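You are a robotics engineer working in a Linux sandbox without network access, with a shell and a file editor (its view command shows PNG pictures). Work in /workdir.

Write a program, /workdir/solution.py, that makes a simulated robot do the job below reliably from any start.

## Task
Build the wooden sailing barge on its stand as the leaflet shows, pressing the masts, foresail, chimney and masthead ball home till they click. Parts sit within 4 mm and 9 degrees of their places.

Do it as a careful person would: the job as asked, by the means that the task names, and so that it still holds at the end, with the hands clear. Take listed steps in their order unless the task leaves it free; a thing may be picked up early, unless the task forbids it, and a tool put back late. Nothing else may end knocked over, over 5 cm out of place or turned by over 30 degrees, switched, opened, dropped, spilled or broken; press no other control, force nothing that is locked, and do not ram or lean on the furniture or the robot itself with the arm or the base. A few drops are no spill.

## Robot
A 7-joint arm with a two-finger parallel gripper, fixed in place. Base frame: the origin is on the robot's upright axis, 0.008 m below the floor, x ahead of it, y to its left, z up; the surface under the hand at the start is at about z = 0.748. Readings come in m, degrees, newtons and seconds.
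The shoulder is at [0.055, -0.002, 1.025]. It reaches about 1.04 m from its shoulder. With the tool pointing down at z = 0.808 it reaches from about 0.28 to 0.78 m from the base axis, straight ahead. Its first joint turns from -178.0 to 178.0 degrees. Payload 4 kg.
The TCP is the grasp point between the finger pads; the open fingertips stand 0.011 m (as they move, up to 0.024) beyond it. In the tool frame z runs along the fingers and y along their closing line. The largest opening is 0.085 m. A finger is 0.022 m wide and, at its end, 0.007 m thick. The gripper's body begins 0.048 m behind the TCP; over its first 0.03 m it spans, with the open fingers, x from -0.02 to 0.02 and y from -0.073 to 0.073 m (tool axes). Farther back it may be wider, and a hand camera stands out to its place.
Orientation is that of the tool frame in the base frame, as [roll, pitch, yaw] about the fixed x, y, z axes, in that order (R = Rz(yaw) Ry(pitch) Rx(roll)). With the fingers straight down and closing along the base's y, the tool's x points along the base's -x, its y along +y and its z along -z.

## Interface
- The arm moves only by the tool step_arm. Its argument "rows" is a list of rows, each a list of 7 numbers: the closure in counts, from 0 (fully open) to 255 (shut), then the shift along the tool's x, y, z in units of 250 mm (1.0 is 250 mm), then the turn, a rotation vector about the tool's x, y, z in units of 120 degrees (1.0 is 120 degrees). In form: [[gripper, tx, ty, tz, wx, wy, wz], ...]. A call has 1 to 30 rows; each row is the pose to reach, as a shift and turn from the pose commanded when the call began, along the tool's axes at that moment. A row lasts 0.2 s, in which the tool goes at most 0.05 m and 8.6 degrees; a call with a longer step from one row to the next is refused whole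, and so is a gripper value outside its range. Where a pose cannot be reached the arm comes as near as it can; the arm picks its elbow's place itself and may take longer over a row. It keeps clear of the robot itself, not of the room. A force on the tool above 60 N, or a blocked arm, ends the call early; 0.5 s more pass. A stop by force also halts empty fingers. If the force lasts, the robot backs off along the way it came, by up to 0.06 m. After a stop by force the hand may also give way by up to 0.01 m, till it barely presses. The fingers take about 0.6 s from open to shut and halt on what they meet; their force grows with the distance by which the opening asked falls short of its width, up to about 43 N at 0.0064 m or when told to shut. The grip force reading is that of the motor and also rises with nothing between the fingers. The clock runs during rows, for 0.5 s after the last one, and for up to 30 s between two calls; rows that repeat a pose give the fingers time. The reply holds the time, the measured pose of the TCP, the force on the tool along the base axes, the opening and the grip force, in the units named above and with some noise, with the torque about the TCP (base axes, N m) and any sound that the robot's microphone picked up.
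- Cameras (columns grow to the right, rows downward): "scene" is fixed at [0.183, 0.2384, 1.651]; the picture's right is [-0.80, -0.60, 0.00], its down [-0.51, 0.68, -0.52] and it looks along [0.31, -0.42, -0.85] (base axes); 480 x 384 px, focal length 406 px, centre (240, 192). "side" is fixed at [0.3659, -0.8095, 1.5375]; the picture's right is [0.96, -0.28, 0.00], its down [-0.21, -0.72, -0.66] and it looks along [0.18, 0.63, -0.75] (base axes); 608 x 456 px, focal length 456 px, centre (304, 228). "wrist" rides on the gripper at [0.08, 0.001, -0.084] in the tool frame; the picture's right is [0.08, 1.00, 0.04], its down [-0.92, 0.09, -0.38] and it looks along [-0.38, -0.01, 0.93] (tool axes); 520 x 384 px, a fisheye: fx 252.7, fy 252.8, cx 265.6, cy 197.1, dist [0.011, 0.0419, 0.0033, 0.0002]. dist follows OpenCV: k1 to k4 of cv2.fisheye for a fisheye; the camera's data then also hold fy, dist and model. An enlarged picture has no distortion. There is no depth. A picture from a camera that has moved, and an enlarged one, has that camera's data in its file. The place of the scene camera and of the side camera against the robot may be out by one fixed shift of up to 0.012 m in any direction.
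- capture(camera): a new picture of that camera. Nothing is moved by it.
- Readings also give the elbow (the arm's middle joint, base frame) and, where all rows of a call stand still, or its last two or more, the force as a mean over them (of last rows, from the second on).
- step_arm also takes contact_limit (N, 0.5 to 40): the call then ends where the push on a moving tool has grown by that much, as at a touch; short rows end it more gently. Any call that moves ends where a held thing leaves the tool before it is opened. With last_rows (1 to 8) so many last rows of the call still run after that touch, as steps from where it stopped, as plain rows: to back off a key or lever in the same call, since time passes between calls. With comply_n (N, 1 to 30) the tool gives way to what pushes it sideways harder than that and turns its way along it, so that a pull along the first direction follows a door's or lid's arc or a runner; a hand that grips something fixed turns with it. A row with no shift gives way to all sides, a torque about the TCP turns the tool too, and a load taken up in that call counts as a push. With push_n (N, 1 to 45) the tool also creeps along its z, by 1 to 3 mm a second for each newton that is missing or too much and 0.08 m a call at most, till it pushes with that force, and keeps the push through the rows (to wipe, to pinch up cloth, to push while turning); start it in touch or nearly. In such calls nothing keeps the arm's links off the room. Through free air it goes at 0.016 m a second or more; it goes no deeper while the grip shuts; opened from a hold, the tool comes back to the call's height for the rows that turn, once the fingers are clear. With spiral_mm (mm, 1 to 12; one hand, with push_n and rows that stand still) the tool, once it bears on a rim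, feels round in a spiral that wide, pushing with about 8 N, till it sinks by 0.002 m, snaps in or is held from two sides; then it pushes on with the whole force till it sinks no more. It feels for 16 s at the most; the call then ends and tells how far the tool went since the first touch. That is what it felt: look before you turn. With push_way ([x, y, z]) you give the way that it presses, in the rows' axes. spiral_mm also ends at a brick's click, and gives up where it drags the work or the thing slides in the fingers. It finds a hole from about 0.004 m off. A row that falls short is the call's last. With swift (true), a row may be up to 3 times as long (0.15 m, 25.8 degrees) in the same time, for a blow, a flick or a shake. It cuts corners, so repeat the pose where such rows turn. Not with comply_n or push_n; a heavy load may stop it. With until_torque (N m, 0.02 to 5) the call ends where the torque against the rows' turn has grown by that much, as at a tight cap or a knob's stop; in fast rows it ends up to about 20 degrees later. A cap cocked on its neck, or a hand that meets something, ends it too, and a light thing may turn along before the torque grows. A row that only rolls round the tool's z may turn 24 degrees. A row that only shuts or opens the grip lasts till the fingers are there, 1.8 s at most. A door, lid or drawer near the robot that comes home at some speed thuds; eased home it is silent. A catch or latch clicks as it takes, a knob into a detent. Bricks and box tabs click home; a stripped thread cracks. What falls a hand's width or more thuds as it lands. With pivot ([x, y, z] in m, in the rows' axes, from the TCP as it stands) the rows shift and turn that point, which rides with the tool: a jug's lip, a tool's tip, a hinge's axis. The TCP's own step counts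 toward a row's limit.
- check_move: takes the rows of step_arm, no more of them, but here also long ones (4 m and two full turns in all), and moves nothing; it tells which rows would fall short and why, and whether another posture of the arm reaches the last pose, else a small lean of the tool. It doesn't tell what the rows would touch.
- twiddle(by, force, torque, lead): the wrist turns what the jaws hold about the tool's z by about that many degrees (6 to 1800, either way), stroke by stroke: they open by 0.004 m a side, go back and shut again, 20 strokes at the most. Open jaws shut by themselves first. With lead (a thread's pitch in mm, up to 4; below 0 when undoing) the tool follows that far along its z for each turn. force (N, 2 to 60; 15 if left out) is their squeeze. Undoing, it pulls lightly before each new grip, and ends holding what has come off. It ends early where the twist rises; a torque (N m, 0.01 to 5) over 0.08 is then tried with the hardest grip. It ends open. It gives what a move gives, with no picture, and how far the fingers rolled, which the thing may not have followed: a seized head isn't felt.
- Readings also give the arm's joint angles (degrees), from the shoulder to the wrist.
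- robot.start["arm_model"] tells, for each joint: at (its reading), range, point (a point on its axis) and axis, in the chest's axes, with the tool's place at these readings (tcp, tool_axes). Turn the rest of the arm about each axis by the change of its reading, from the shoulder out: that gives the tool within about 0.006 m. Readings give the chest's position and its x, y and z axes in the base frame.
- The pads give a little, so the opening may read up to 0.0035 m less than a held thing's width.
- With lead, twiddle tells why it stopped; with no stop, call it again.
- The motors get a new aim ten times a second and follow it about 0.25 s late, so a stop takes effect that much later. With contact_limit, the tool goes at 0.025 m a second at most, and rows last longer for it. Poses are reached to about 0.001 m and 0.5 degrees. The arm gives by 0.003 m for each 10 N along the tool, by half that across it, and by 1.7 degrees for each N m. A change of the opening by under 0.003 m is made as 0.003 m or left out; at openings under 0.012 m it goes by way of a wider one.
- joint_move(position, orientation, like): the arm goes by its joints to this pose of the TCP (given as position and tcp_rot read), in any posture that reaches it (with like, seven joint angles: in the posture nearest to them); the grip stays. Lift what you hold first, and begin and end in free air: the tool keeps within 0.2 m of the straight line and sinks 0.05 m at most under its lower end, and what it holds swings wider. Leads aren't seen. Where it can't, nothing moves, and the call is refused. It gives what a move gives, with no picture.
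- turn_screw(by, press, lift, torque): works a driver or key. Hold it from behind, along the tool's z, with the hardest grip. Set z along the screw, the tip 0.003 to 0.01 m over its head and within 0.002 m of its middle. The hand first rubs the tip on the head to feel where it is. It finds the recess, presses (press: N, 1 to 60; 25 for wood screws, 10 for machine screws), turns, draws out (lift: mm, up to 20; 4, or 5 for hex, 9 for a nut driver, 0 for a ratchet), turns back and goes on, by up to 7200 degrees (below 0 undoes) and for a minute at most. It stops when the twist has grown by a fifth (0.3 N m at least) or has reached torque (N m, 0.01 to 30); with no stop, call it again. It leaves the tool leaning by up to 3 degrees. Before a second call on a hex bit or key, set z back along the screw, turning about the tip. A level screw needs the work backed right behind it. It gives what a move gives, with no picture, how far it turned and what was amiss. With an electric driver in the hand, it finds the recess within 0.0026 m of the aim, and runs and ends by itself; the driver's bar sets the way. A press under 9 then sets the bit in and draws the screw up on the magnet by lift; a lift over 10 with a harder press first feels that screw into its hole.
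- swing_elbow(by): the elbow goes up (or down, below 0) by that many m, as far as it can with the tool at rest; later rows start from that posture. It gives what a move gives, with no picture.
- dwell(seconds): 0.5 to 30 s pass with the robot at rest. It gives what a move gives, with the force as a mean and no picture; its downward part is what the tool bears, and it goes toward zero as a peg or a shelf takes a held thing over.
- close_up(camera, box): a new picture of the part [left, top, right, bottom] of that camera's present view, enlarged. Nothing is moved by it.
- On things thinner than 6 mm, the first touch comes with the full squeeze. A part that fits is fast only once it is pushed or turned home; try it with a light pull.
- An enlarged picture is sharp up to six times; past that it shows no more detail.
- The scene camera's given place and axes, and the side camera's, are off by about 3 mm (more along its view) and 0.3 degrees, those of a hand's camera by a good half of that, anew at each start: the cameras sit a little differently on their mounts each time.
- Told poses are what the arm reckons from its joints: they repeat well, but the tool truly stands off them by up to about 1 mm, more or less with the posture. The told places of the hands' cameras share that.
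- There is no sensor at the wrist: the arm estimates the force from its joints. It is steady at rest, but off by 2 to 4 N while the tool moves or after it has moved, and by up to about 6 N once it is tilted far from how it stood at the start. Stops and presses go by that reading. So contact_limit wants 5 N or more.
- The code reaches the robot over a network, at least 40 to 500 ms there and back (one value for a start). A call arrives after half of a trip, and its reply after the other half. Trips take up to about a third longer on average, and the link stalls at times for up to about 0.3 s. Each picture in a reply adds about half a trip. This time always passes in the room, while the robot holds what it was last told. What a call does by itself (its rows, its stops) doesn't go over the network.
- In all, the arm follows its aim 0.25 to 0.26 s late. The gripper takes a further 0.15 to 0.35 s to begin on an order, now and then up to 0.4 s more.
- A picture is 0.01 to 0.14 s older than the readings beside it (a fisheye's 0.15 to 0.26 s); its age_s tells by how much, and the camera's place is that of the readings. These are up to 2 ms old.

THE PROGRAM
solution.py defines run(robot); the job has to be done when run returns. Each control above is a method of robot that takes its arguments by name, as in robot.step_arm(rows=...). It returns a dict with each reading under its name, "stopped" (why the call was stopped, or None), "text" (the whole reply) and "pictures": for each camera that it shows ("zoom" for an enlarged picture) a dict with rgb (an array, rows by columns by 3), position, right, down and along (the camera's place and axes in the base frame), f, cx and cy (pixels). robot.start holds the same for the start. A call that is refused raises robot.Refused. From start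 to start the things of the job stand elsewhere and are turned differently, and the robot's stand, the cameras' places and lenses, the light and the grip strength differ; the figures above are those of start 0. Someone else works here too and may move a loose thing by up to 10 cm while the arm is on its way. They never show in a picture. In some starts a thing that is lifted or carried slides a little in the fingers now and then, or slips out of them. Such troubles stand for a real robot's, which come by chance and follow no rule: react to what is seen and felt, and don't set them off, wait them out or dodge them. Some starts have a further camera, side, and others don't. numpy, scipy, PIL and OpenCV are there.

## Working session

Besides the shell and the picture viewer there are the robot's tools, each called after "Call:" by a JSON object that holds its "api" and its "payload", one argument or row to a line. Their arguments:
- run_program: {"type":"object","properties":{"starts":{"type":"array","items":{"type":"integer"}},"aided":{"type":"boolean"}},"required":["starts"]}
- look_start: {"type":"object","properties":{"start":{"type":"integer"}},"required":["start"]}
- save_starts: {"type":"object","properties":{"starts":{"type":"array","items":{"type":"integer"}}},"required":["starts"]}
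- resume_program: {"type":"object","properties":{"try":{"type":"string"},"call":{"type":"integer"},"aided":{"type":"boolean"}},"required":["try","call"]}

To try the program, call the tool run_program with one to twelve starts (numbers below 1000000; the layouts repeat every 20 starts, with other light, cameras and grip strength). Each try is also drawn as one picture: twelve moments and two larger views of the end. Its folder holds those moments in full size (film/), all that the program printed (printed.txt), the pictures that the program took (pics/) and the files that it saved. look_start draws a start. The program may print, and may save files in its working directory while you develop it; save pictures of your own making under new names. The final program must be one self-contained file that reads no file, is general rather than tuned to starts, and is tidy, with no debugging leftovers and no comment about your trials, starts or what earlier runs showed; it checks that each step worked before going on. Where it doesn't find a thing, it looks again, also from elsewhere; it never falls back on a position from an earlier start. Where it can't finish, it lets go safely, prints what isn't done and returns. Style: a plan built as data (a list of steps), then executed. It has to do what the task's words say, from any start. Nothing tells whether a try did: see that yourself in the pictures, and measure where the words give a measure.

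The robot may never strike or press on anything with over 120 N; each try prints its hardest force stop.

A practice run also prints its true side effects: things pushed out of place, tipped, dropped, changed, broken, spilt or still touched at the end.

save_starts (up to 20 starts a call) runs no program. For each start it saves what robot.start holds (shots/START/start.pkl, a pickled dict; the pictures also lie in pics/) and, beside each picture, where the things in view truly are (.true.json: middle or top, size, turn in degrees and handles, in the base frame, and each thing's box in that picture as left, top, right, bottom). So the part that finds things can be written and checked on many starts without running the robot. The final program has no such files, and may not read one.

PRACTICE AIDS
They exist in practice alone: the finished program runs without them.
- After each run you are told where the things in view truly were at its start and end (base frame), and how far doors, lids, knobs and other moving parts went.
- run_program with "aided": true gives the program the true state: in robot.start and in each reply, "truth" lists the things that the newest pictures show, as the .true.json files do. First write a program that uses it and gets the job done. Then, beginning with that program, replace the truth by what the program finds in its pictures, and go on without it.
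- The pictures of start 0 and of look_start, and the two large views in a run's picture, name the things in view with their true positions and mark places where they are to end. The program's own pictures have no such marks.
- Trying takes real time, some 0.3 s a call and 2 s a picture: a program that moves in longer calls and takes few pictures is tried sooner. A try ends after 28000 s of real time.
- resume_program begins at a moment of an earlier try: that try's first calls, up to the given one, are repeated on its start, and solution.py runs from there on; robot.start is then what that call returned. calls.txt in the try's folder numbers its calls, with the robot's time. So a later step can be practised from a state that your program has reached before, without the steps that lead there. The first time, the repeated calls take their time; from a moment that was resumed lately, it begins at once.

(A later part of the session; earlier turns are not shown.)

```bash
cd /workdir && cat src/j_build.py
```

```text
# ---------------------------------------------------------------- finding loose parts

TILES = [(x * way, y) for y, way in ((50, 1), (-130, -1), (-310, 1)) for x in (345, 115, -115, -345)]


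def search(hand, places, slope=0.0):
    """Looks down on one place after another, till every part is accounted for."""
    bench, axes = hand.bench, hand.bench.board.pose[:3, :3]
    names, known = bench.missing(), bench.things()
    readings, views, found = [], [], []
    for place in places:
        square_on = hand.polar(pose(place, axes @ turn(Z, 90) @ DOWNWARD))[5]
        try:
            wide = hand.look(place, 150, 370, axes @ (slope, 0, -1), square_on)
        except Trouble:
            continue
        for blob in find_blobs(bench, wide, known + [part for part in found if part.score > SURE]):
            view = hand.zoom(blob.middle, max(60.0, blob.radius + 25))
            chart = EdgeChart(view, 2.0 * view.zoom_at(blob.middle))
            for close in find_blobs(bench, view, known):
                if np.linalg.norm(close.middle - blob.middle) < max(blob.radius, close.radius):
                    readings += explain(bench, chart, close, sorted(set(names)), known, [view] + views)
        views.append(wide)
        found = choose_readings(readings, names)
        if sum(part.score > SURE for part in found) == len(names):
            break
    bench.parts += found
    LOG('search', *['%s %.2f %s %d %s;' % (p.name[:9], p.score, bench.local(p.middle()).round(), angle(p.pose[:3, 2], Z), TRUTH(p)) for p in found], 'missing', bench.missing())  # DEV


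def survey(hand):
    """Looks afresh for all the parts that lie on the table."""
    bench = hand.bench
    bench.parts = [part for part in bench.parts if part.seated or upheld(bench, part)]
    search(hand, bench.at(at_height(TILES, WATER)))


def locate(hand, name):
    """A loose part of this name; if none is known, the table is searched again, also from other sides."""
    bench = hand.bench
    for offset, slope in (((0, 0), 0), ((60, -60), 0.4), ((-60, 40), -0.4)):
        if not bench.loose(name):
            places = [bench.last_loss, *bench.at(at_height(np.add(TILES, offset), WATER))]
            search(hand, sorted(places, key=lambda place: np.linalg.norm(place - bench.last_loss)), slope)
    if not bench.loose(name):
        raise Lost("it is not to be found")
    return max(bench.loose(name), key=lambda part: (upheld(bench, part), part.score))


def upheld(bench, part):
    """Whether a part is on the boat or in a holder, rather than lying on the board or the table."""
    return bench.height(part.cloud()).min() > 6 or (part.name in HOLDERS and part.pose[2, 2] > 0.97)


def recognise(bench, part, views):
    """Fits a loose part afresh to close pictures; it may turn out to lie otherwise than was thought."""
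    shape, blockers = part.shape, bench.blockers(part)
    chart, readings = EdgeChart(views[0], 2.0 * views[0].zoom_at(part.middle())), []
    for T in (part.pose, chart.best_shift(shape, part.pose, level_shifts(24, 1.5), 200)[1]) if upheld(bench, part) else ():
        T = fit_pose(shape, T, views, trust((3, 3, 0.7), 3), (5.0, 3.0, 1.5, 0.8), pivot=np.zeros(3), blockers=blockers)
        readings.append(Thing(part.name, shape, T, agreement(shape, T, views, blockers)))
    if all(reading.score < LIKELY for reading in readings):
        readings.append(fit_lying(bench, part.name, part.pose, views, blockers))
        for blob in find_blobs(bench, views[0], bench.things(part)):
            if np.linalg.norm(blob.middle - part.middle()) < blob.radius + 25:
                readings += explain(bench, chart, blob, [part.name], bench.things(part), views, 0)
    best = max(readings, key=lambda reading: reading.score)
    LOG('recognise', part.name, len(views), 'score', best.score, 'moved', best.middle() - part.middle(), 'axis %.1f' % angle(best.pose[:3, 2], part.pose[:3, 2]), 'up', best.pose[2, :3], 'other', max([0.] + [r.score for r in readings if angle(r.pose[:3, 2], best.pose[:3, 2]) > 20]), 'vs truth', TRUTH(best))  # DEV
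    SHOW('recognise', views, best)  # DEV
    if best.score < LIKELY:
        bench.forget(part)
        raise Trouble("it is no longer where it was")
    part.pose, part.score = best.pose, best.score
    holder = bench.holders.get(part.name)
    if holder is not None and np.less(apart(part.pose, holder), (30, 8)).all():
        holder[:2, 3] = part.pose[:2, 3]


# ---------------------------------------------------------------- taking and putting down

def approach(hand, part, seat, wait):
    """Looks at a part from two sides and ends with the hand just short of it; returns the move to make."""
    half = min(part.shape.radius + 18, 85)
    hand.set_fingers(FULL_OPENING)
    bore, outward = part.pose[:3, 2] * (X + Y), unit((part.middle() - hand.shoulder) * (X + Y))
    slope = 0.5 * outward if np.linalg.norm(bore) < 0.8 else 0.7 * bore * np.sign(bore @ outward)
    aside = hand.look(part.middle(), half, 150 + half, slope - Z)
    recognise(hand.bench, part, [aside])
    move, _ = plan_move(hand, part, seat, wait=wait)
    for _ in range(3):
        hand.travel(move.start @ move.grasp @ pose((0, 0, -STANDOFF)))
        recognise(hand.bench, part, [hand.zoom(part.middle(), half), aside])
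        move, _ = plan_move(hand, part, seat, move.start @ move.grasp, wait)
        shift, swing = apart(move.start @ move.grasp @ pose((0, 0, -STANDOFF)), hand.aim)
        if shift < 15 and swing < 20:
            return move
    hand.travel(move.start @ move.grasp @ pose((0, 0, -STANDOFF)))
    return move


def touch_top(hand, part, frame):
    """Sets the shut fingertips on a part, along an upright frame in it; returns the tool's height that fits."""
    move = cheapest([Reach(hand, part, part.pose[None], pushes_of(part.shape, frame))])
    if move is None:
        raise Trouble("there is no room for the fingers over it")
    tool = shifted(part.pose @ move.grasp, -PUSH_GAP * Z)
    LOG('push', move.cost, hand.polar(tool).round(), apply(move.grasp, (0, 0, fingertip(0))).round(), move.grasp[:3, 0].round(1))  # DEV
    hand.set_fingers(0)
    hand.travel(shifted(tool, 3 * HOVER * Z))
    hand.touch_down(shifted(tool, -2 * Z), 8.0)
    return tool[2, 3]


def draw_out(hand, part):
    """Draws a lying part a little towards open ground, with the fingertips on its top."""
    bench, cloud = hand.bench, part.cloud()
    obstacles = bench.obstacles(part)
    walls = cKDTree(obstacles[obstacles[:, 2] > cloud[:, 2].min() + 4, :2])
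    way = max((turn(Z, yaw) @ X for yaw in range(0, 360, 15)),
              key=lambda way: sum(min(walls.query(cloud[:, :2] + far * way[:2])[0].min(), 40) for far in (10, 20, 30))
              - abs(np.linalg.norm((part.middle() + 30 * way - hand.shoulder)[:2]) - 500) / 2)
    top = cloud[(cloud[:, 2] - 0.5 * np.linalg.norm(cloud[:, :2] - cloud[:, :2].mean(0), axis=1)).argmax()]
    hand.press([6], touch_top(hand, part, inverse(part.pose) @ pose(top)) - 5)
    hand.move(shifted(hand.aim, 30 * way), 4, contact_limit=10)
    hand.move(shifted(hand.aim, LIFT * Z), 8)
    part.pose = shifted(part.pose, 25 * way)


def take(hand, part, seat, wait=False):
    try:
        move = approach(hand, part, seat, wait)
    except Cramped:
        if not upheld(hand.bench, part):
            draw_out(hand, part)
        raise
    tool = move.start @ move.grasp
    LOG('take', part.name, 'cost', move.cost, 'width', move.width, 'opening', move.opening, 'polar', hand.polar(tool).round(), 'put', hand.polar(move.goal @ move.grasp).round(), 'axis', move.grasp[:3, 1].round(1), 'tip', apply(move.grasp, (0, 0, fingertip(move.width))).round())  # DEV
    hand.set_fingers(move.opening)
    hand.move(tool @ pose((0, 0, -30)))
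    if not hand.touch_down(tool, 2.0):
        hand.move(tool @ pose((0, 0, -STANDOFF)))
        raise Trouble("the fingers met something on their way")
    hand.set_fingers(0)
    if abs(hand.opening + 0.4 - move.width) > min(3.0, 0.6 * move.width):
        let_go(hand, move.opening)
        raise Trouble("the fingers did not close on it squarely")
    hold = inverse(hand.tool) @ move.start
    pinch = apply(hold @ move.grasp, (0, 0, fingertip(move.width) - 6))
    hold = turned_about(hold, pinch, turn_onto(hold[:3, :3] @ move.grasp[:3, 1], Y))
    hand.held, hand.hold, hand.width = part, shifted(hold, -pinch[1] * Y), move.width
    hand.move(shifted(hand.aim, max(LIFT, KIT[part.name].lead + HOVER) * Z), 12)
    check_hold(hand, hand.zoom(part.middle(), min(part.shape.radius + 12, 70)))


def check_hold(hand, view):
    """Measures how the part sits in the fingers, where it may have slid."""
    part, axes, pinch = hand.held, hand.tool[:3, :3], hand.pinch()
    shape, before = part.shape, hand.tool @ hand.hold
    pivot, blockers = apply(inverse(before), pinch), hand.bench.blockers(part)
    firm = trust((0.7, 0.4, 0.7), (0.5, 2, 0.5), axes) + trust((99, 99, 0.1), 99, turn_onto(Z, pinch - view.eye))
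    fits = [fit_pose(shape, before, [view], firm, reaches, pivot=pivot, blockers=blockers) for reaches in ((1, 0.6), (2.5, 1.2, 0.6))]
    score, T = max(((edge_support(shape, T, [view], blockers), T) for T in fits), key=lambda fit: fit[0])
    first = score  # DEV
    if score < 0.8:
        chart = EdgeChart(view, 1.2 * view.zoom_at(pinch))
        slides = np.array(list(itertools.product(np.arange(-8, 9), [0], np.arange(-4, 13)))) @ axes.T
        trials = [chart.best_shift(shape, turned_about(before, pinch, turn(axes[:, 1], swing)), slides)
                  for swing in range(-42, 43, 6)]
        fits = [(score + 0.04, T)]
        for _, T in sorted(trials, key=lambda trial: -trial[0])[:5] + fits:
            T = fit_pose(shape, T, [view], trust((5, 0.5, 5), (0.7, 15, 0.7), axes), (2.0, 1.5, 1.0, 0.6),
                         anchor=before, pivot=pivot, blockers=blockers)
            fits.append((edge_support(shape, T, [view], blockers) - apart(T, before)[1] / 400, T))
        score, T = max(fits, key=lambda fit: fit[0])
    LOG('hold', part.name, first, score, 'slid', (apply(T, pivot) - pinch) @ axes, 'turned', turn_vector(T[:3, :3] @ before[:3, :3].T) @ axes, 'vs truth', TRUTH(Thing(part.name, shape, T)))  # DEV
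    SHOW('hold', [view], Thing(part.name, shape, T, score))  # DEV
    if score < 0.35:
        raise Trouble("it does not sit in the fingers as it should")
    part.pose, hand.hold = T, inverse(hand.tool) @ T


def let_go(hand, opening):
    hand.held = None
    hand.set_fingers(opening)
    hand.move(hand.aim @ pose((0, 0, -STANDOFF)), 15)


def insert(hand, goal, feel):
    """Slides the held part down to a seat, feeling round for the way in if asked; lifts it again if it is not in."""
    tool, lead = goal @ inverse(hand.hold), KIT[hand.held.name].lead
    hand.clicked = False
    hand.touch_down(shifted(tool, -1.5 * Z), 4.0)
    if feel and not hand.clicked and (hand.tool - tool)[2, 3] > 0.55 * lead:
        hand.press([9], tool[2, 3], spiral_mm=3)
        hand.touch_down(shifted(hand.aim, ((tool - hand.aim)[2, 3] - 1.5) * Z), 4.0)
    short = (hand.tool - tool)[2, 3]
    LOG('insert', hand.held.name, 'off', (hand.tool - tool)[:3, 3])  # DEV
    if hand.clicked or short < 0.55 * lead:
        return True
    hand.move(shifted(hand.aim, max(lead + 2 * HOVER - short, HOVER) * Z), 8)
    return False


def put_down(hand, move):
    tool = move.goal @ inverse(hand.hold)
    hand.travel(shifted(tool, (LIFT + HOVER) * Z))
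    if np.array_equal(move.goal, hand.bench.holders.get(hand.held.name)):
        if not insert(hand, move.goal, True):
            raise Trouble("it does not go into its holder")
    else:
        hand.touch_down(shifted(tool, -2 * Z), 3.5)
    let_go(hand, move.release)


def free_hand(hand):
    """Puts down whatever is still held: on a face that it can rest on, or else just as it hangs."""
    part = hand.held
    if part:
        stops = stopovers(hand, part)
        move = cheapest([Reach(hand, part, np.concatenate([alike(part.name, T) for T in stops]))])
        move = move or cheapest([Reach(hand, part, lying_poses(hand, part, [part.pose[:3, :3]]))])
        if move is None:
            raise Lost("it cannot be put down")
        put_down(hand, move)


# ---------------------------------------------------------------- seating

PRESSES = (15, 21, 27, 35, 45, 45)


def track_boat(hand, step, view):
    """Shifts the boat to where a picture shows a step's host; tells whether that worked without looking round."""
    bench = hand.bench
    host, place, axes = bench.host(step), np.multiply(step.place, bench.scale), bench.hull.pose[:3, :3]
    prior = trust((2, 1, 0.03), (0.03, 0.03, 0.15) if host is bench.hull else 0.5, axes)
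    blockers = bench.blockers(host, bench.board)
    fits = []
    for slide in (0, -2.5, 2.5):
        T = fit_pose(host.shape, shifted(host.pose, slide * axes[:, 0]), [view], prior, (2.0, 1.2, 0.6), host.pose, place,
                     2000, blockers)
        fits.append((edge_support(host.shape, T, [view], blockers) - 0.01 * abs(slide), T))
    support, T = max(fits, key=lambda fit: fit[0])
    shift = (apply(T, place) - apply(host.pose, place)) * (X + Y)
    LOG('host', host.name, np.array([f[0] for f in fits]), shift, 'boat', bench.local(bench.hull.pose[:3, 3] + shift))  # DEV
    if support < 0.55:
        find_boat_again(hand)
        return False
    for thing in bench.boat():
        thing.pose = shifted(thing.pose, shift)
    return True


def line_up(hand, step, variant):
    """Brings the held part just over its seat, by sight."""
    bench, part, near = hand.bench, hand.held, False
    above = pose((0, 0, KIT[step.part].lead * bench.scale + HOVER)) @ variant
    for look in range(5):
        if not near:
            hand.travel(shifted(bench.seat(step) @ above, 2 * HOVER * Z) @ inverse(hand.hold))
            if look > 1:
                break
        view = hand.zoom(part.pose[:3, 3] - HOVER * Z, np.clip(part.shape.radius + 15, 38, 58))
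        check_hold(hand, view)
        near = track_boat(hand, step, view)
        LOG('line_up', part.pose[:3, 3] - (bench.seat(step) @ above)[:3, 3], apart(bench.seat(step) @ above, part.pose)[1])  # DEV
        if max(apart(bench.seat(step) @ above, part.pose)) < 1.5:
            break
        if near:
            hand.move(bench.seat(step) @ above @ inverse(hand.hold), contact_limit=8)


def push_home(hand, part):
    hand.press(PRESSES, touch_top(hand, part, np.eye(4)) - 5)
    hand.move(shifted(hand.aim, 4 * HOVER * Z), 8)
    hand.set_fingers(FULL_OPENING)


def sits(hand, part, step, variant):
    """Whether a part shows on its seat; in doubt it is looked at from a second side."""
    bench, shape = hand.bench, part.shape
    half = min(shape.radius + 25, 85)
    views = [hand.zoom(part.middle(), half)]
    while True:
        track_boat(hand, step, views[-1])
        seat, blockers = bench.seat(step) @ variant, bench.blockers(part)
        prior = trust((0.3, 0.3, 3) if len(views) == 1 else 3, 3)
        fits = [fit_pose(shape, T, views, prior, reaches, anchor=seat, pivot=np.zeros(3), blockers=blockers)
                for T, reaches in ((seat, (1.2, 0.8)), (part.pose, (3, 1.5, 0.8)), (shifted(seat, 5 * Z), (3, 1.5, 0.8)))]
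        part.pose = max(fits, key=lambda T: agreement(shape, T, views, blockers) - apart(T, seat)[0] / 100)
        part.score = agreement(shape, part.pose, views, blockers)
        shift, swing = apart(part.pose, seat)
        LOG('inspect', part.name, len(views), part.score, (inverse(seat) @ part.pose)[:3, 3], turn_vector((inverse(seat) @ part.pose)[:3, :3]))  # DEV
        SHOW('inspect', views[::-1], part)  # DEV
        if part.score > LIKELY and shift < 2.5 + 3 * step.clicks and swing < 7:
            part.pose = seat
            return True
        if len(views) > 1:
            return False
        aslant = np.sign((views[0].eye - part.middle()) @ bench.hull.pose[:3, 0]) * 0.4
        views.append(hand.look(part.middle(), half, 150 + half, bench.hull.pose[:3, :3] @ (aslant, 0.9, -1)))


# ---------------------------------------------------------------- working through the plan

def in_the_way(hand, part, step):
    """Whether a loose part lies where the growing boat would cover it or shut it in."""
    bench = hand.bench
    x, y, _ = bench.local(part.cloud()).T
    if upheld(bench, part) or y.max() < -130:
        return False
    if ((x > -225) & (x < 185) & (y > -62)).any():
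        return True
    parts = bench.parts
    earlier = [Thing(s.part, bench.shapes[s.part], bench.seat(s)) for s in PLAN[:PLAN.index(step)]]
    bench.parts = earlier + [other for other in parts if all(other.name != built.name for built in earlier)]
    try:
        return plan_move(hand, part, bench.seat(step))[0].cost > 8
    except Trouble:
        return True
    finally:
        bench.parts = parts


def set_aside(hand, step):
    """Takes a step's part out of the boat's way, if it lies there."""
    part = next((part for part in hand.bench.loose(step.part) if in_the_way(hand, part, step)), None)
    if part:
        take(hand, part, hand.bench.seat(step), wait=True)
        put_down(hand, plan_move(hand, part, hand.bench.seat(step), wait=True)[0])
    return True


def fit_part(hand, step):
    """One go at a step; tells whether the part is seated, rather than put down for a new grasp."""
    bench, part = hand.bench, locate(hand, step.part)
    take(hand, part, bench.seat(step))
    for feel in (False, False, True):
        move, final = plan_move(hand, part, bench.seat(step))
        if not final:
            put_down(hand, move)
            return False
        variant = inverse(bench.seat(step)) @ move.goal
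        line_up(hand, step, variant)
        if insert(hand, bench.seat(step) @ variant, feel):
            break
    else:
        raise Trouble("it does not go onto its seat")
    if step.clicks and not hand.clicked and np.linalg.norm((hand.pinch() - part.pose[:3, 3])[:2]) < 10:
        hand.press(PRESSES, (bench.seat(step) @ variant @ inverse(hand.hold))[2, 3] - 3)
    let_go(hand, move.release)
    hand.set_fingers(FULL_OPENING)
    for pushes in itertools.count():
        if not sits(hand, part, step, variant) and not hand.clicked:
            raise Trouble("it did not stay on its seat")
        if hand.clicked or not step.clicks:
            part.pose, part.seated, hand.clicked = bench.seat(step) @ variant, True, False
            return True
        if pushes == 3:
            raise Lost("it does not click home")
        push_home(hand, part)


def carry_out(hand, action, step):
    """Repeats an action till it has worked, with a fresh look at the table when it keeps failing."""
    failures = 0
    for _ in range(12):
        try:
            free_hand(hand)
            if failures % 3 == 2:
                failures += 1
                survey(hand)
            if action(hand, step):
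                return
        except Lost:
            raise
        except (Trouble, hand.robot.Refused) as trouble:
            LOG('TROUBLE', step.part, trouble); print('TROUBLE', step.part, trouble)  # DEV
            failures += 1
            if failures > 8:
                raise Lost(trouble) from trouble
    raise Lost("no grasp leads to its seat")


def run(robot):
    hand, to_do = Hand(robot), list(PLAN)
    try:
        find_hull(hand)
        DEVINIT(hand)  # DEV
        survey(hand)
        for step in PLAN:
            with contextlib.suppress(Lost):
                carry_out(hand, set_aside, step)
        while to_do:
            LOG('STEP', to_do[0].part)  # DEV
            carry_out(hand, fit_part, to_do[0])
            to_do.pop(0)
        print("The barge is built.")
    except (Trouble, robot.Refused) as trouble:
        print("Stopped at the %s: %s." % (to_do[0].part, trouble))
        print("Not done: %s." % ", ".join(step.part for step in to_do))
    if hand.bench:
        with contextlib.suppress(Trouble, robot.Refused):
            free_hand(hand)
            hand.travel(hand.from_polar([hand.polar(hand.aim)[0], 400, hand.bench.table + 300, 0, 0, 0])[0])
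```

```bash
cd /workdir && cat src/d_arm.py src/e_bench.py src/h_hand.py
```

```text
# ---------------------------------------------------------------- the arm and the hand

UPPER_ARM, FOREARM, WRIST_TO_TCP = 420.8, 314.3, 309.5
FULL_OPENING = 85.2
SLACK = 8.0
DOWNWARD = turn(X, 180)


class Trouble(Exception):
    """A step did not work out as intended."""


class Cramped(Trouble):
    """No grasp has room."""


class Lost(Trouble):
    """A step cannot be done however often it is tried."""


def ramp(value, start, end):
    """Nothing up to start, rising to one at end, and infinite beyond."""
    share = (value - start) / (end - start)
    return np.where(share > 1, np.inf, np.maximum(share, 0) ** 2)


def fingertip(opening):
    """How far the fingertips stand beyond the TCP."""
    return np.sqrt(57.5 ** 2 - (opening / 2 - 5.7) ** 2) - 32.8


def finger_boxes(opening):
    half, tip = opening / 2, fingertip(opening)
    boxes = np.array([(-11, 11, half, half + 7.5, tip - 38, tip), (-8, 8, half, half + 14, tip - 45, tip - 4),
                      (-20, 20, min(half + 2, 8), half + 32, -60, tip - 38)]).reshape(-1, 3, 2)
    return np.concatenate([boxes, np.sort(boxes * [[1], [-1], [1]])])


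def box_corners(boxes):
    return np.stack([boxes[:, range(3), ends] for ends in itertools.product((0, 1), repeat=3)], 1)


class Arm:
    """Moves the tool, and knows which poses suit the arm and how much room the hand takes."""

    def __init__(self, robot):
        self.robot = robot
        self.clicked = False
        self.note(robot.start)
        self.aim, self.rests = self.tool, 1
        self.closure = 0.0
        self.shoulder = (np.array(robot.start["chest position"]) + robot.start["arm_model"]["point"][0] * (X + Y)) * 1000
        x, y, z = apply(inverse(self.tool), np.array(robot.start["pictures"]["wrist"]["position"]) * 1000)
        self.body = np.array([(-22, 22, -75, 75, -95, -46), (-41, 41, -48, 48, -145, -62), (-52, 52, -52, 52, -350, -138),
                              (35, 96, -50, 50, -176, -128), (-63, -35, -18, 18, -125, -75),
                              (35, x + 26, y - 21, y + 21, -128, z + 13)]).reshape(-1, 3, 2)

    def note(self, reply):
        self.tool = pose(np.array(reply["position"]) * 1000,
                         Rotation.from_euler("xyz", reply["tcp_rot"], degrees=True).as_matrix())
        self.opening = reply["opening"] * 1000
        self.joints = np.array(reply["joint angles"])
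        heard = str(reply.get("heard"))
        self.clicked = "snap" in heard or "click" in heard or (self.clicked and "pop" not in heard)

    def boxes(self, opening):
        return np.concatenate([finger_boxes(opening), self.body])

    def joints_for(self, tools):
        """The joint angles, with the elbow straight up, for one tool pose or an array of them."""
        def twist(a, b, axis):
            return np.arctan2((np.cross(a, b) * axis).sum(-1), (a * b).sum(-1))

        ahead = tools[..., :3, 2]
        x, y, z = np.moveaxis(tools[..., :3, 3] - WRIST_TO_TCP * ahead - self.shoulder, -1, 0)
        bearing, out = np.arctan2(y, x), np.hypot(x, y)
        bend = np.arccos(np.clip((out ** 2 + z ** 2 - UPPER_ARM ** 2 - FOREARM ** 2) / (2 * UPPER_ARM * FOREARM), -1, 1))
        stoop = np.arctan2(out, z) - np.arctan2(FOREARM * np.sin(bend), UPPER_ARM + FOREARM * np.cos(bend))
        outward = np.stack([np.cos(bearing), np.sin(bearing), 0 * x], -1)
        forearm = np.sin(stoop + bend)[..., None] * outward + np.cos(stoop + bend)[..., None] * Z
        hinge = unit(np.cross(forearm, ahead))
        return np.degrees(np.stack([bearing, stoop, 0 * x, bend, twist(np.cross(Z, outward), hinge, -forearm),
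                                    twist(forearm, ahead, hinge), twist(hinge, -tools[..., :3, 1], -ahead)], -1))

    def strain(self, tools, slack=0.0):
        """Zero for easy poses, growing towards the arm's limits, and infinite beyond; slack widens the limits."""
        _, stoop, _, bend, swivel, flex, roll = np.moveaxis(self.joints_for(tools), -1, 0)
        ranges = [(bend, 50, 20), (bend, 118, 133), (stoop + bend, 170, 190), (abs(swivel), 90, 135), (flex, 32, 14),
                  (flex, 96, 110), (abs(roll), 115, 155)]
        return 1.5 * sum(ramp(value, easy, limit + slack * np.sign(limit - easy)) for value, easy, limit in ranges)

    def polar(self, tool):
        """Bearing, radius and height of a pose, the tool's lean and its spin, all as seen from the shoulder."""
        x, y, _ = tool[:3, 3] - self.shoulder
        bearing = np.degrees(np.arctan2(y, x))
        rotation = turn(Z, -bearing) @ tool[:3, :3]
        lean = turn_onto(-Z, rotation[:, 2])
        front = lean.T @ rotation[:, 0]
        spin = np.degrees(np.arctan2(front[1], front[0]))
        spin += 360 * np.round((self.joints_for(tool)[6] - spin) / 360)
        return np.r_[bearing, np.hypot(x, y), tool[2, 3], turn_vector(lean)[:2], spin]

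    def from_polar(self, values):
        bearing, radius, height, roll, pitch, spin = np.atleast_2d(values).T
        swing = Rotation.from_rotvec(bearing[:, None] * Z, degrees=True)
        lean = Rotation.from_rotvec(np.c_[roll, pitch, 0 * roll], degrees=True)
        return pose(swing.apply(np.c_[radius, 0 * radius, height]) + self.shoulder * (X + Y),
                    (swing * lean * Rotation.from_rotvec(spin[:, None] * Z, degrees=True)).as_matrix() @ DOWNWARD)

    def follow(self, poses, **options):
        """Takes the tool through the poses, one a row, and lets it settle; tells whether it got to the last."""
        poses = list(poses) + [poses[-1]] * 2
        for rows in np.array_split(poses, (len(poses) - 1) // 30 + 1):
            steps = inverse(self.aim) @ rows
            reply = self.robot.step_arm(rows=[np.r_[self.closure, T[:3, 3] / 250, turn_vector(T[:3, :3]) / 120].tolist()
                                              for T in steps], **options)
            self.note(reply)
            self.aim = self.aim @ steps[-1]
            shift, swing = apart(self.aim, self.tool)
            if reply["stopped"] or shift > 6 or swing > 3 or "push_n" in options:
                self.aim, self.rests = self.tool, 0
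                return False
            self.rests += 1
            self.aim = between(self.aim, self.tool, max(1 / self.rests, 0.25 if shift < 1.3 else 1))
        return True

    def move(self, goal, stride=25.0, **options):
        shift, swing = apart(self.aim, goal)
        count = int(max(shift / stride, swing / 7.5)) + 1
        return self.follow([between(self.aim, goal, (k + 1) / count) for k in range(count)], **options)

    def touch_down(self, goal, near):
        """Goes gently towards a pose, a little more firmly after each touch; tells whether it came that near."""
        for limit in (6, 9, 12):
            self.move(goal, 3.0, contact_limit=limit)
            if apart(self.tool, goal)[0] < near:
                return True
        return False

    def press(self, forces, floor, **options):
        """Pushes straight down with one force after another, till it clicks or the tool sinks to a floor; eases off."""
        way = (-self.aim[2, :3]).tolist()
        for force in forces:
            if not self.clicked and self.tool[2, 3] > floor:
                self.follow([self.aim] * 3, push_n=force, push_way=way, **options)
        self.follow([self.aim] * 6, push_n=4, push_way=way)

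    def raise_elbow(self):
        if abs(self.joints[2]) > 30:
            self.note(self.robot.swing_elbow(by=0.3))
            self.aim, self.rests = self.tool, 1

    def jump(self, goal):
        """Goes by the joints, ending with the elbow up."""
        self.note(self.robot.joint_move(position=(goal[:3, 3] / 1000).tolist(), like=self.joints_for(goal).tolist(),
                                        orientation=Rotation.from_matrix(goal[:3, :3]).as_euler("xyz", degrees=True).tolist()))
        self.aim, self.rests = self.tool, 1

    def set_fingers(self, opening):
        closure = float(np.clip((FULL_OPENING - opening) / FULL_OPENING * 255, 0, 255))
        if closure != self.closure:
            self.closure = closure
            self.follow([self.aim])


# ---------------------------------------------------------------- what stands on the table

class Thing:
    def __init__(self, name, shape, T, score=0.0):
        self.name, self.shape, self.pose, self.score = name, shape, T, score
        self.seated = False

    def middle(self):
        return apply(self.pose, self.shape.middle)

    def cloud(self):
        return apply(self.pose, self.shape.cloud)


def gap(frame, boxes, points, limit=15.0):
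    """The least distance from boxes, given in a frame, to a cloud of points; negative where they cut in."""
    local = apply(inverse(frame), points)
    local = local[((local > boxes[..., 0].min(0) - limit) & (local < boxes[..., 1].max(0) + limit)).all(1)]
    beyond = np.maximum(boxes[:, None, :, 0] - local, local - boxes[:, None, :, 1])
    worst = beyond.max(2)
    near = worst < limit
    return (np.linalg.norm(np.maximum(beyond[near], 0), axis=1) + np.minimum(worst[near], 0)).min(initial=limit)


class Bench:
    """The hull with its board, and the parts whose places are known."""

    def __init__(self, T, scale):
        self.scale = scale
        self.hull = Thing("hull", Shape(hull_pieces(), scale), T)
        self.board = Thing("board", Shape(board_pieces(), scale, 3.0), T)
        self.shapes = {name: Shape(design.pieces, scale) for name, design in KIT.items()}
        self.parts = []
        self.holders = {name: T @ pose(np.multiply((x, y, WATER), scale)) for name, (x, y, _) in HOLDERS.items()}
        self.last_loss = self.at((0, -130, WATER))
        self.table, self.water = self.at((0, 0, TABLE))[2], self.at((0, 0, WATER))[2]
        self.leaflet = self.at([(x, 140 + 0.3 * h, TABLE + h) for x in range(-230, 265, 12) for h in range(0, 305, 12)])

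    def at(self, points):
        return apply(self.board.pose, np.multiply(points, self.scale))

    def local(self, points):
        return apply(inverse(self.board.pose), points) / self.scale

    def off_board(self, points):
        """How far points lie outside the board's outline; negative inside."""
        x, y, _ = np.moveaxis(self.local(points), -1, 0)
        return np.max([BOARD[0] - x, x - BOARD[1], BOARD[2] - y, y - BOARD[3]], 0)

    def height(self, points):
        """How high points are above the board or the table under them."""
        return points[..., 2] - np.where(self.off_board(points) < 0, self.water, self.table)

    def things(self, *without):
        return [thing for thing in [self.hull, self.board] + self.parts if thing not in without]

    def blockers(self, *without):
        return [(thing.shape, thing.pose) for thing in self.things(*without)]

    def obstacles(self, *without):
        fixtures = [self.leaflet, apply(self.board.pose, self.board.shape.dots)]
        return np.concatenate(fixtures + [thing.cloud() for thing in self.things(self.board, *without)])

    def room(self, frame, boxes, points):
        return min(gap(frame, boxes, points), self.height(apply(frame, box_corners(boxes))).min())

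    def expect_masts(self):
        """Till they have been seen, the masts are taken to stand in the board's holders."""
        self.parts += [Thing(name, self.shapes[name], T) for name, T in self.holders.items()]

    def loose(self, name):
        return [part for part in self.parts if part.name == name and not part.seated]

    def missing(self):
        return list((Counter(step.part for step in PLAN) - Counter(part.name for part in self.parts)).elements())

    def forget(self, part):
        self.parts.remove(part)
        self.last_loss = np.r_[part.middle()[:2], self.water]

    def boat(self):
        return [self.hull] + [part for part in self.parts if part.seated]

    def host(self, step):
        return next((thing for thing in self.boat() if thing.name == step.host), None)

    def seat(self, step):
        """Where a step's part belongs: on its host, or where that host is going to be."""
        host = self.host(step)
        base = host.pose if host else self.seat(next(earlier for earlier in PLAN if earlier.part == step.host))
        return base @ pose(np.multiply(step.place, self.scale))


def is_water(rgb):
    hue, saturation, _ = np.moveaxis(cv2.cvtColor(np.float32(rgb) / 255, cv2.COLOR_RGB2HSV), -1, 0)
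    return (hue > 150) & (hue < 220) & (saturation > 0.15)


def find_board(view, level):
    """The rough pose of the hull, from the printed water round it, and how well that water shows."""
    cell, count = 6.0, 75
    xs, ys = np.arange(-200, 1500, cell), np.arange(-1100, 1100, cell)
    ground = np.stack([*np.meshgrid(xs, ys), np.full((len(ys), len(xs)), level)], -1)
    pixels = view.project(ground)
    seen = np.float32(view.shows(pixels) * np.where(view.pick(is_water(view.smooth), pixels), 1, -0.5))
    patch = np.stack(np.meshgrid(*[np.arange(-count, count + 1) * cell] * 2), -1)
    best = (0.0, None)
    for yaw in range(0, 360, 2):
        x, y = np.moveaxis(patch @ turn(Z, yaw)[:2, :2], -1, 0)
        outside = np.max([BOARD[0] - x, x - BOARD[1], BOARD[2] - y, y - BOARD[3]], 0) + 10
        pattern = np.float32(np.select([(abs(x) < 150) & (abs(y) < 50), outside < 0, outside < 40], [-1, 1, -1]))
        _, score, _, (column, row) = cv2.minMaxLoc(cv2.matchTemplate(seen, pattern / abs(pattern).sum(), cv2.TM_CCORR))
        if score > best[0]:
            best = score, pose(ground[row + count, column + count] - WATER * Z, turn(Z, yaw))
    return best


def level_shifts(reach, stride):
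    steps = np.arange(-reach, reach + 0.1, stride)
    return np.array(list(itertools.product(steps, steps, [0])))


def place_level(shape, T, view, rises=(0,), blockers=()):
    """Tries a large, level thing near a rough pose; returns how well its edges fit the picture, and where."""
    chart, shifts = EdgeChart(view, 3.0 * view.zoom_at(T[:3, 3])), level_shifts(45, 3)
    trials = [chart.best_shift(shape, pose(T[:3, 3] + rise * Z, turn(Z, yaw) @ T[:3, :3]), shifts, 250)
              for yaw in range(-6, 7) for rise in rises]
    prior = trust((50, 50, 0.03 + np.ptp(rises)), (0.03, 0.03, 10))
    fits = [fit_pose(shape, T, [view], prior, (6, 3, 1.5), most=800, blockers=blockers)
            for _, T in sorted(trials, key=lambda trial: -trial[0])[:4]]
    return max(((edge_support(shape, T, [view], blockers), T) for T in fits), key=lambda fit: fit[0])


def measure_hull(views, T, scale, mount):
    """Fits the hull's pose, the kit's size and the hand camera's true seat to pictures from several sides."""
    camera = apply(inverse(views[0].tool), views[0].told[:3, 3])
    spread = np.r_[[50] * 3, np.radians([0.03, 0.03, 10]), 0.04, [2.0] * 3, np.radians([0.2] * 3), [0.4] * 3 * len(views)]
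    slips = np.zeros((len(views), 3))
    for reaches in ((8, 4, 2, 1), (3, 1.5, 0.8)):
        shape = Shape(hull_pieces(), scale)
        alone = [fit_pose(shape, T, [view], trust(10, 0.5), reaches, most=1500) for view in views]
        matches = [match_edges(shape, fit, view, 0.6, 2000) if edge_support(shape, fit, [view]) > 0.45 else None
                   for fit, view in zip(alone, views)]
        size = scale
        for _ in range(3):
            known = np.r_[[0] * 6, scale - 1, apply(mount, camera) - camera, np.radians(turn_vector(mount[:3, :3])), slips.ravel()]
            matrix, pull = np.diag(spread ** -2.0), known / spread ** 2
            for k, (view, match) in enumerate(zip(views, matches)):
                if match is not None:
                    points, error, slope = edge_errors(shape, pose(T[:3, 3] + slips[k], T[:3, :3] * scale / size), view, match)
                    weight = edge_weights(match, match.miss, 1.5) * min(0.3, 100 / len(error))
                    lever, axes = points - T[:3, 3], view.tool[:3, :3]
                    rows = np.c_[slope, np.cross(lever, slope), (lever * slope).sum(1), -slope @ axes,
                                 -np.cross(points - view.eye, slope) @ axes, np.kron(np.eye(len(views))[k], slope)]
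                    matrix += rows.T * weight @ rows
                    pull += rows.T @ (weight * error)
            step = -np.linalg.solve(matrix, pull)
            T = pose(T[:3, 3] + step[:3], cv2.Rodrigues(step[3:6])[0] @ T[:3, :3])
            scale *= 1 + step[6]
            mount = shifted(turned_about(mount, apply(mount, camera), cv2.Rodrigues(step[10:13])[0]), step[7:10])
            slips += step[13:].reshape(-1, 3)
            for view in views:
                view.remount(mount)
    return T, scale, mount


# ---------------------------------------------------------------- getting about and looking

class Hand(Arm):
    """The arm with its camera, moving clear of what is on the bench."""

    def __init__(self, robot):
        super().__init__(robot)
        self.lens = robot.start["pictures"]["wrist"]
        self.camera = inverse(self.tool) @ camera_pose(self.lens)
        self.mount = np.eye(4)
        self.bench = None
        self.held, self.hold, self.width = None, None, 0.0

    def follow(self, poses, **options):
        """Also keeps track of the held part, and notices when it is gone."""
        arrived, part = super().follow(poses, **options), self.held
        if part:
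            part.pose = self.tool @ self.hold
            if self.opening < min(3.0, 0.35 * self.width):
                self.held = None
                self.bench.forget(part)
                raise Trouble("it slipped out of the fingers")
        return arrived

    def pinch(self):
        """The point between the fingers' ends."""
        return apply(self.tool, (0, 0, fingertip(self.width) - 6))

    def room(self, tool, points):
        room = self.bench.room(tool, self.boxes(self.opening), points)
        return min(room, self.bench.room(tool @ self.hold, self.held.shape.boxes, points)) if self.held else room

    def leg(self, a, b, stride=42.0):
        """Poses from one polar pose to another, close enough together for a row each."""
        step = b - a
        way = np.linalg.norm([np.radians(step[0]) * max(a[1], b[1]), step[1], step[2]])
        swing = abs(step[0]) + np.linalg.norm(step[3:]) * 1.1
        return self.from_polar(np.linspace(a, b, int(max(way, swing * 5.2) / stride) + 2))

    def route(self, goal):
        """A low path to the goal that stays in reach and clear of everything, or None."""
        points = self.bench.obstacles(self.held)
        ends = self.polar(self.aim), self.polar(goal)
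        needs = [min(10.0, self.room(T, points) - 0.7) for T in (self.aim, goal)]

        def passable(a, b, need):
            poses = self.leg(a, b, 14.0)
            stuck = np.isinf(self.strain(poses, SLACK + 2))
            return (not stuck[stuck.argmin() if a is ends[0] else 0:].any()
                    and all(self.room(T, points) > need for T in poses[1:]))

        for rise, draw_in, lean in sorted(itertools.product((0, 25, 55, 90, 140, 200, 270), (0, 70, 180), (1, 0.5, 0)),
                                          key=lambda way: way[0] + 0.7 * way[1] + 150 * (1 - way[2])):
            top = max(ends[0][2], ends[1][2]) + rise
            a, b = (np.r_[end[0], end[1] + np.clip(480 - end[1], -draw_in, draw_in), top, end[3:5] * lean, end[5]] for end in ends)
            if (passable(ends[0], a, needs[0]) and passable(b, ends[1], needs[1])
                    and passable(a, b, 10.0 if rise else max(5.0, min(needs)))):
                return np.concatenate([self.leg(p, q)[1:] for p, q in ((ends[0], a), (a, b), (b, ends[1]))])
        return None

    def travel(self, goal):
        for _ in range(3):
            self.raise_elbow()
            path = self.route(goal)
            if path is None:
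                break
            if self.follow(path):
                return
            self.unwind()
        raise Trouble("there is no clear way for the arm")

    def unwind(self):
        """Rises into free air and brings the elbow back up."""
        bearing, _, _, _, _, spin = self.polar(self.aim)
        self.move(shifted(self.aim, np.clip(self.bench.table + 280 - self.aim[2, 3], 0, 80) * Z))
        high = self.from_polar([bearing, 400, self.bench.table + 300, 0, 0, np.clip(spin, -90, 90)])[0]
        self.move(pose(high[:3, 3], self.aim[:3, :3]))
        self.jump(high)

    def zoom(self, point, half, patience=3):
        """An enlarged picture that shows half mm to each side of a point, taken with the arm at rest."""
        local = apply(inverse(self.tool @ self.camera), point)
        flat = (local[:2] + half * np.array([(-1, 0), (1, 0), (0, -1), (0, 1)])) / local[2]
        bent = cv2.fisheye.distortPoints(flat[None], np.eye(3), np.array(self.lens["dist"], float))[0]
        pixels = np.clip(bent * self.lens["f"] + (self.lens["cx"], self.lens["cy"]), 0, np.shape(self.lens["rgb"])[1::-1])
        picture = self.robot.close_up(camera="wrist", box=np.r_[pixels.min(0), pixels.max(0)].tolist())["pictures"]["zoom"]
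        before, self.tool = self.tool, camera_pose(picture) @ inverse(self.camera)
        if apart(before, self.tool)[0] > 0.6 and patience:
            return self.zoom(point, half, patience - 1)
        view = View(picture, self.tool, self.mount)
        view.paint(view.covered, apply(self.tool, box_corners(finger_boxes(self.opening))), 1 + view.f / 200)
        return view

    def look(self, point, half, distance, sight=-Z, spin=None):
        """Brings the camera to look at a point, as nearly along the wished line of sight as the arm allows."""
        bearing = self.polar(pose(point, DOWNWARD))[0]
        spin = self.polar(self.aim)[5] if spin is None else spin
        turns = np.array(list(itertools.product([bearing], [0], [0], (-25, 0, 25), range(-60, 21, 10), spin + np.arange(-120, 121, 30))))
        options = []
        for slant, farther in itertools.product((-5, 10, 20), (0, 70, 160)):
            tools = self.from_polar(turns)
            ray = turn(Y, -slant) @ Z
            tools[:, :3, 3] = point - tools[:, :3, :3] @ (self.camera[:3, 3] + (distance + farther) * ray)
            costs = self.strain(tools) + angle(tools[:, :3, :3] @ ray, sight) / 15 + abs(turns[:, 5] - spin) / 90
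            options += zip(costs + farther / 50 + (slant < 0), tools)
        points = self.bench.obstacles(self.held)
        for cost, tool in sorted(options, key=lambda option: option[0])[:600]:
            if np.isfinite(cost) and self.room(tool, points) > 12 and self.route(tool) is not None:
                self.travel(tool)
                return self.zoom(point, half)
        raise Trouble("the camera cannot get there")
```

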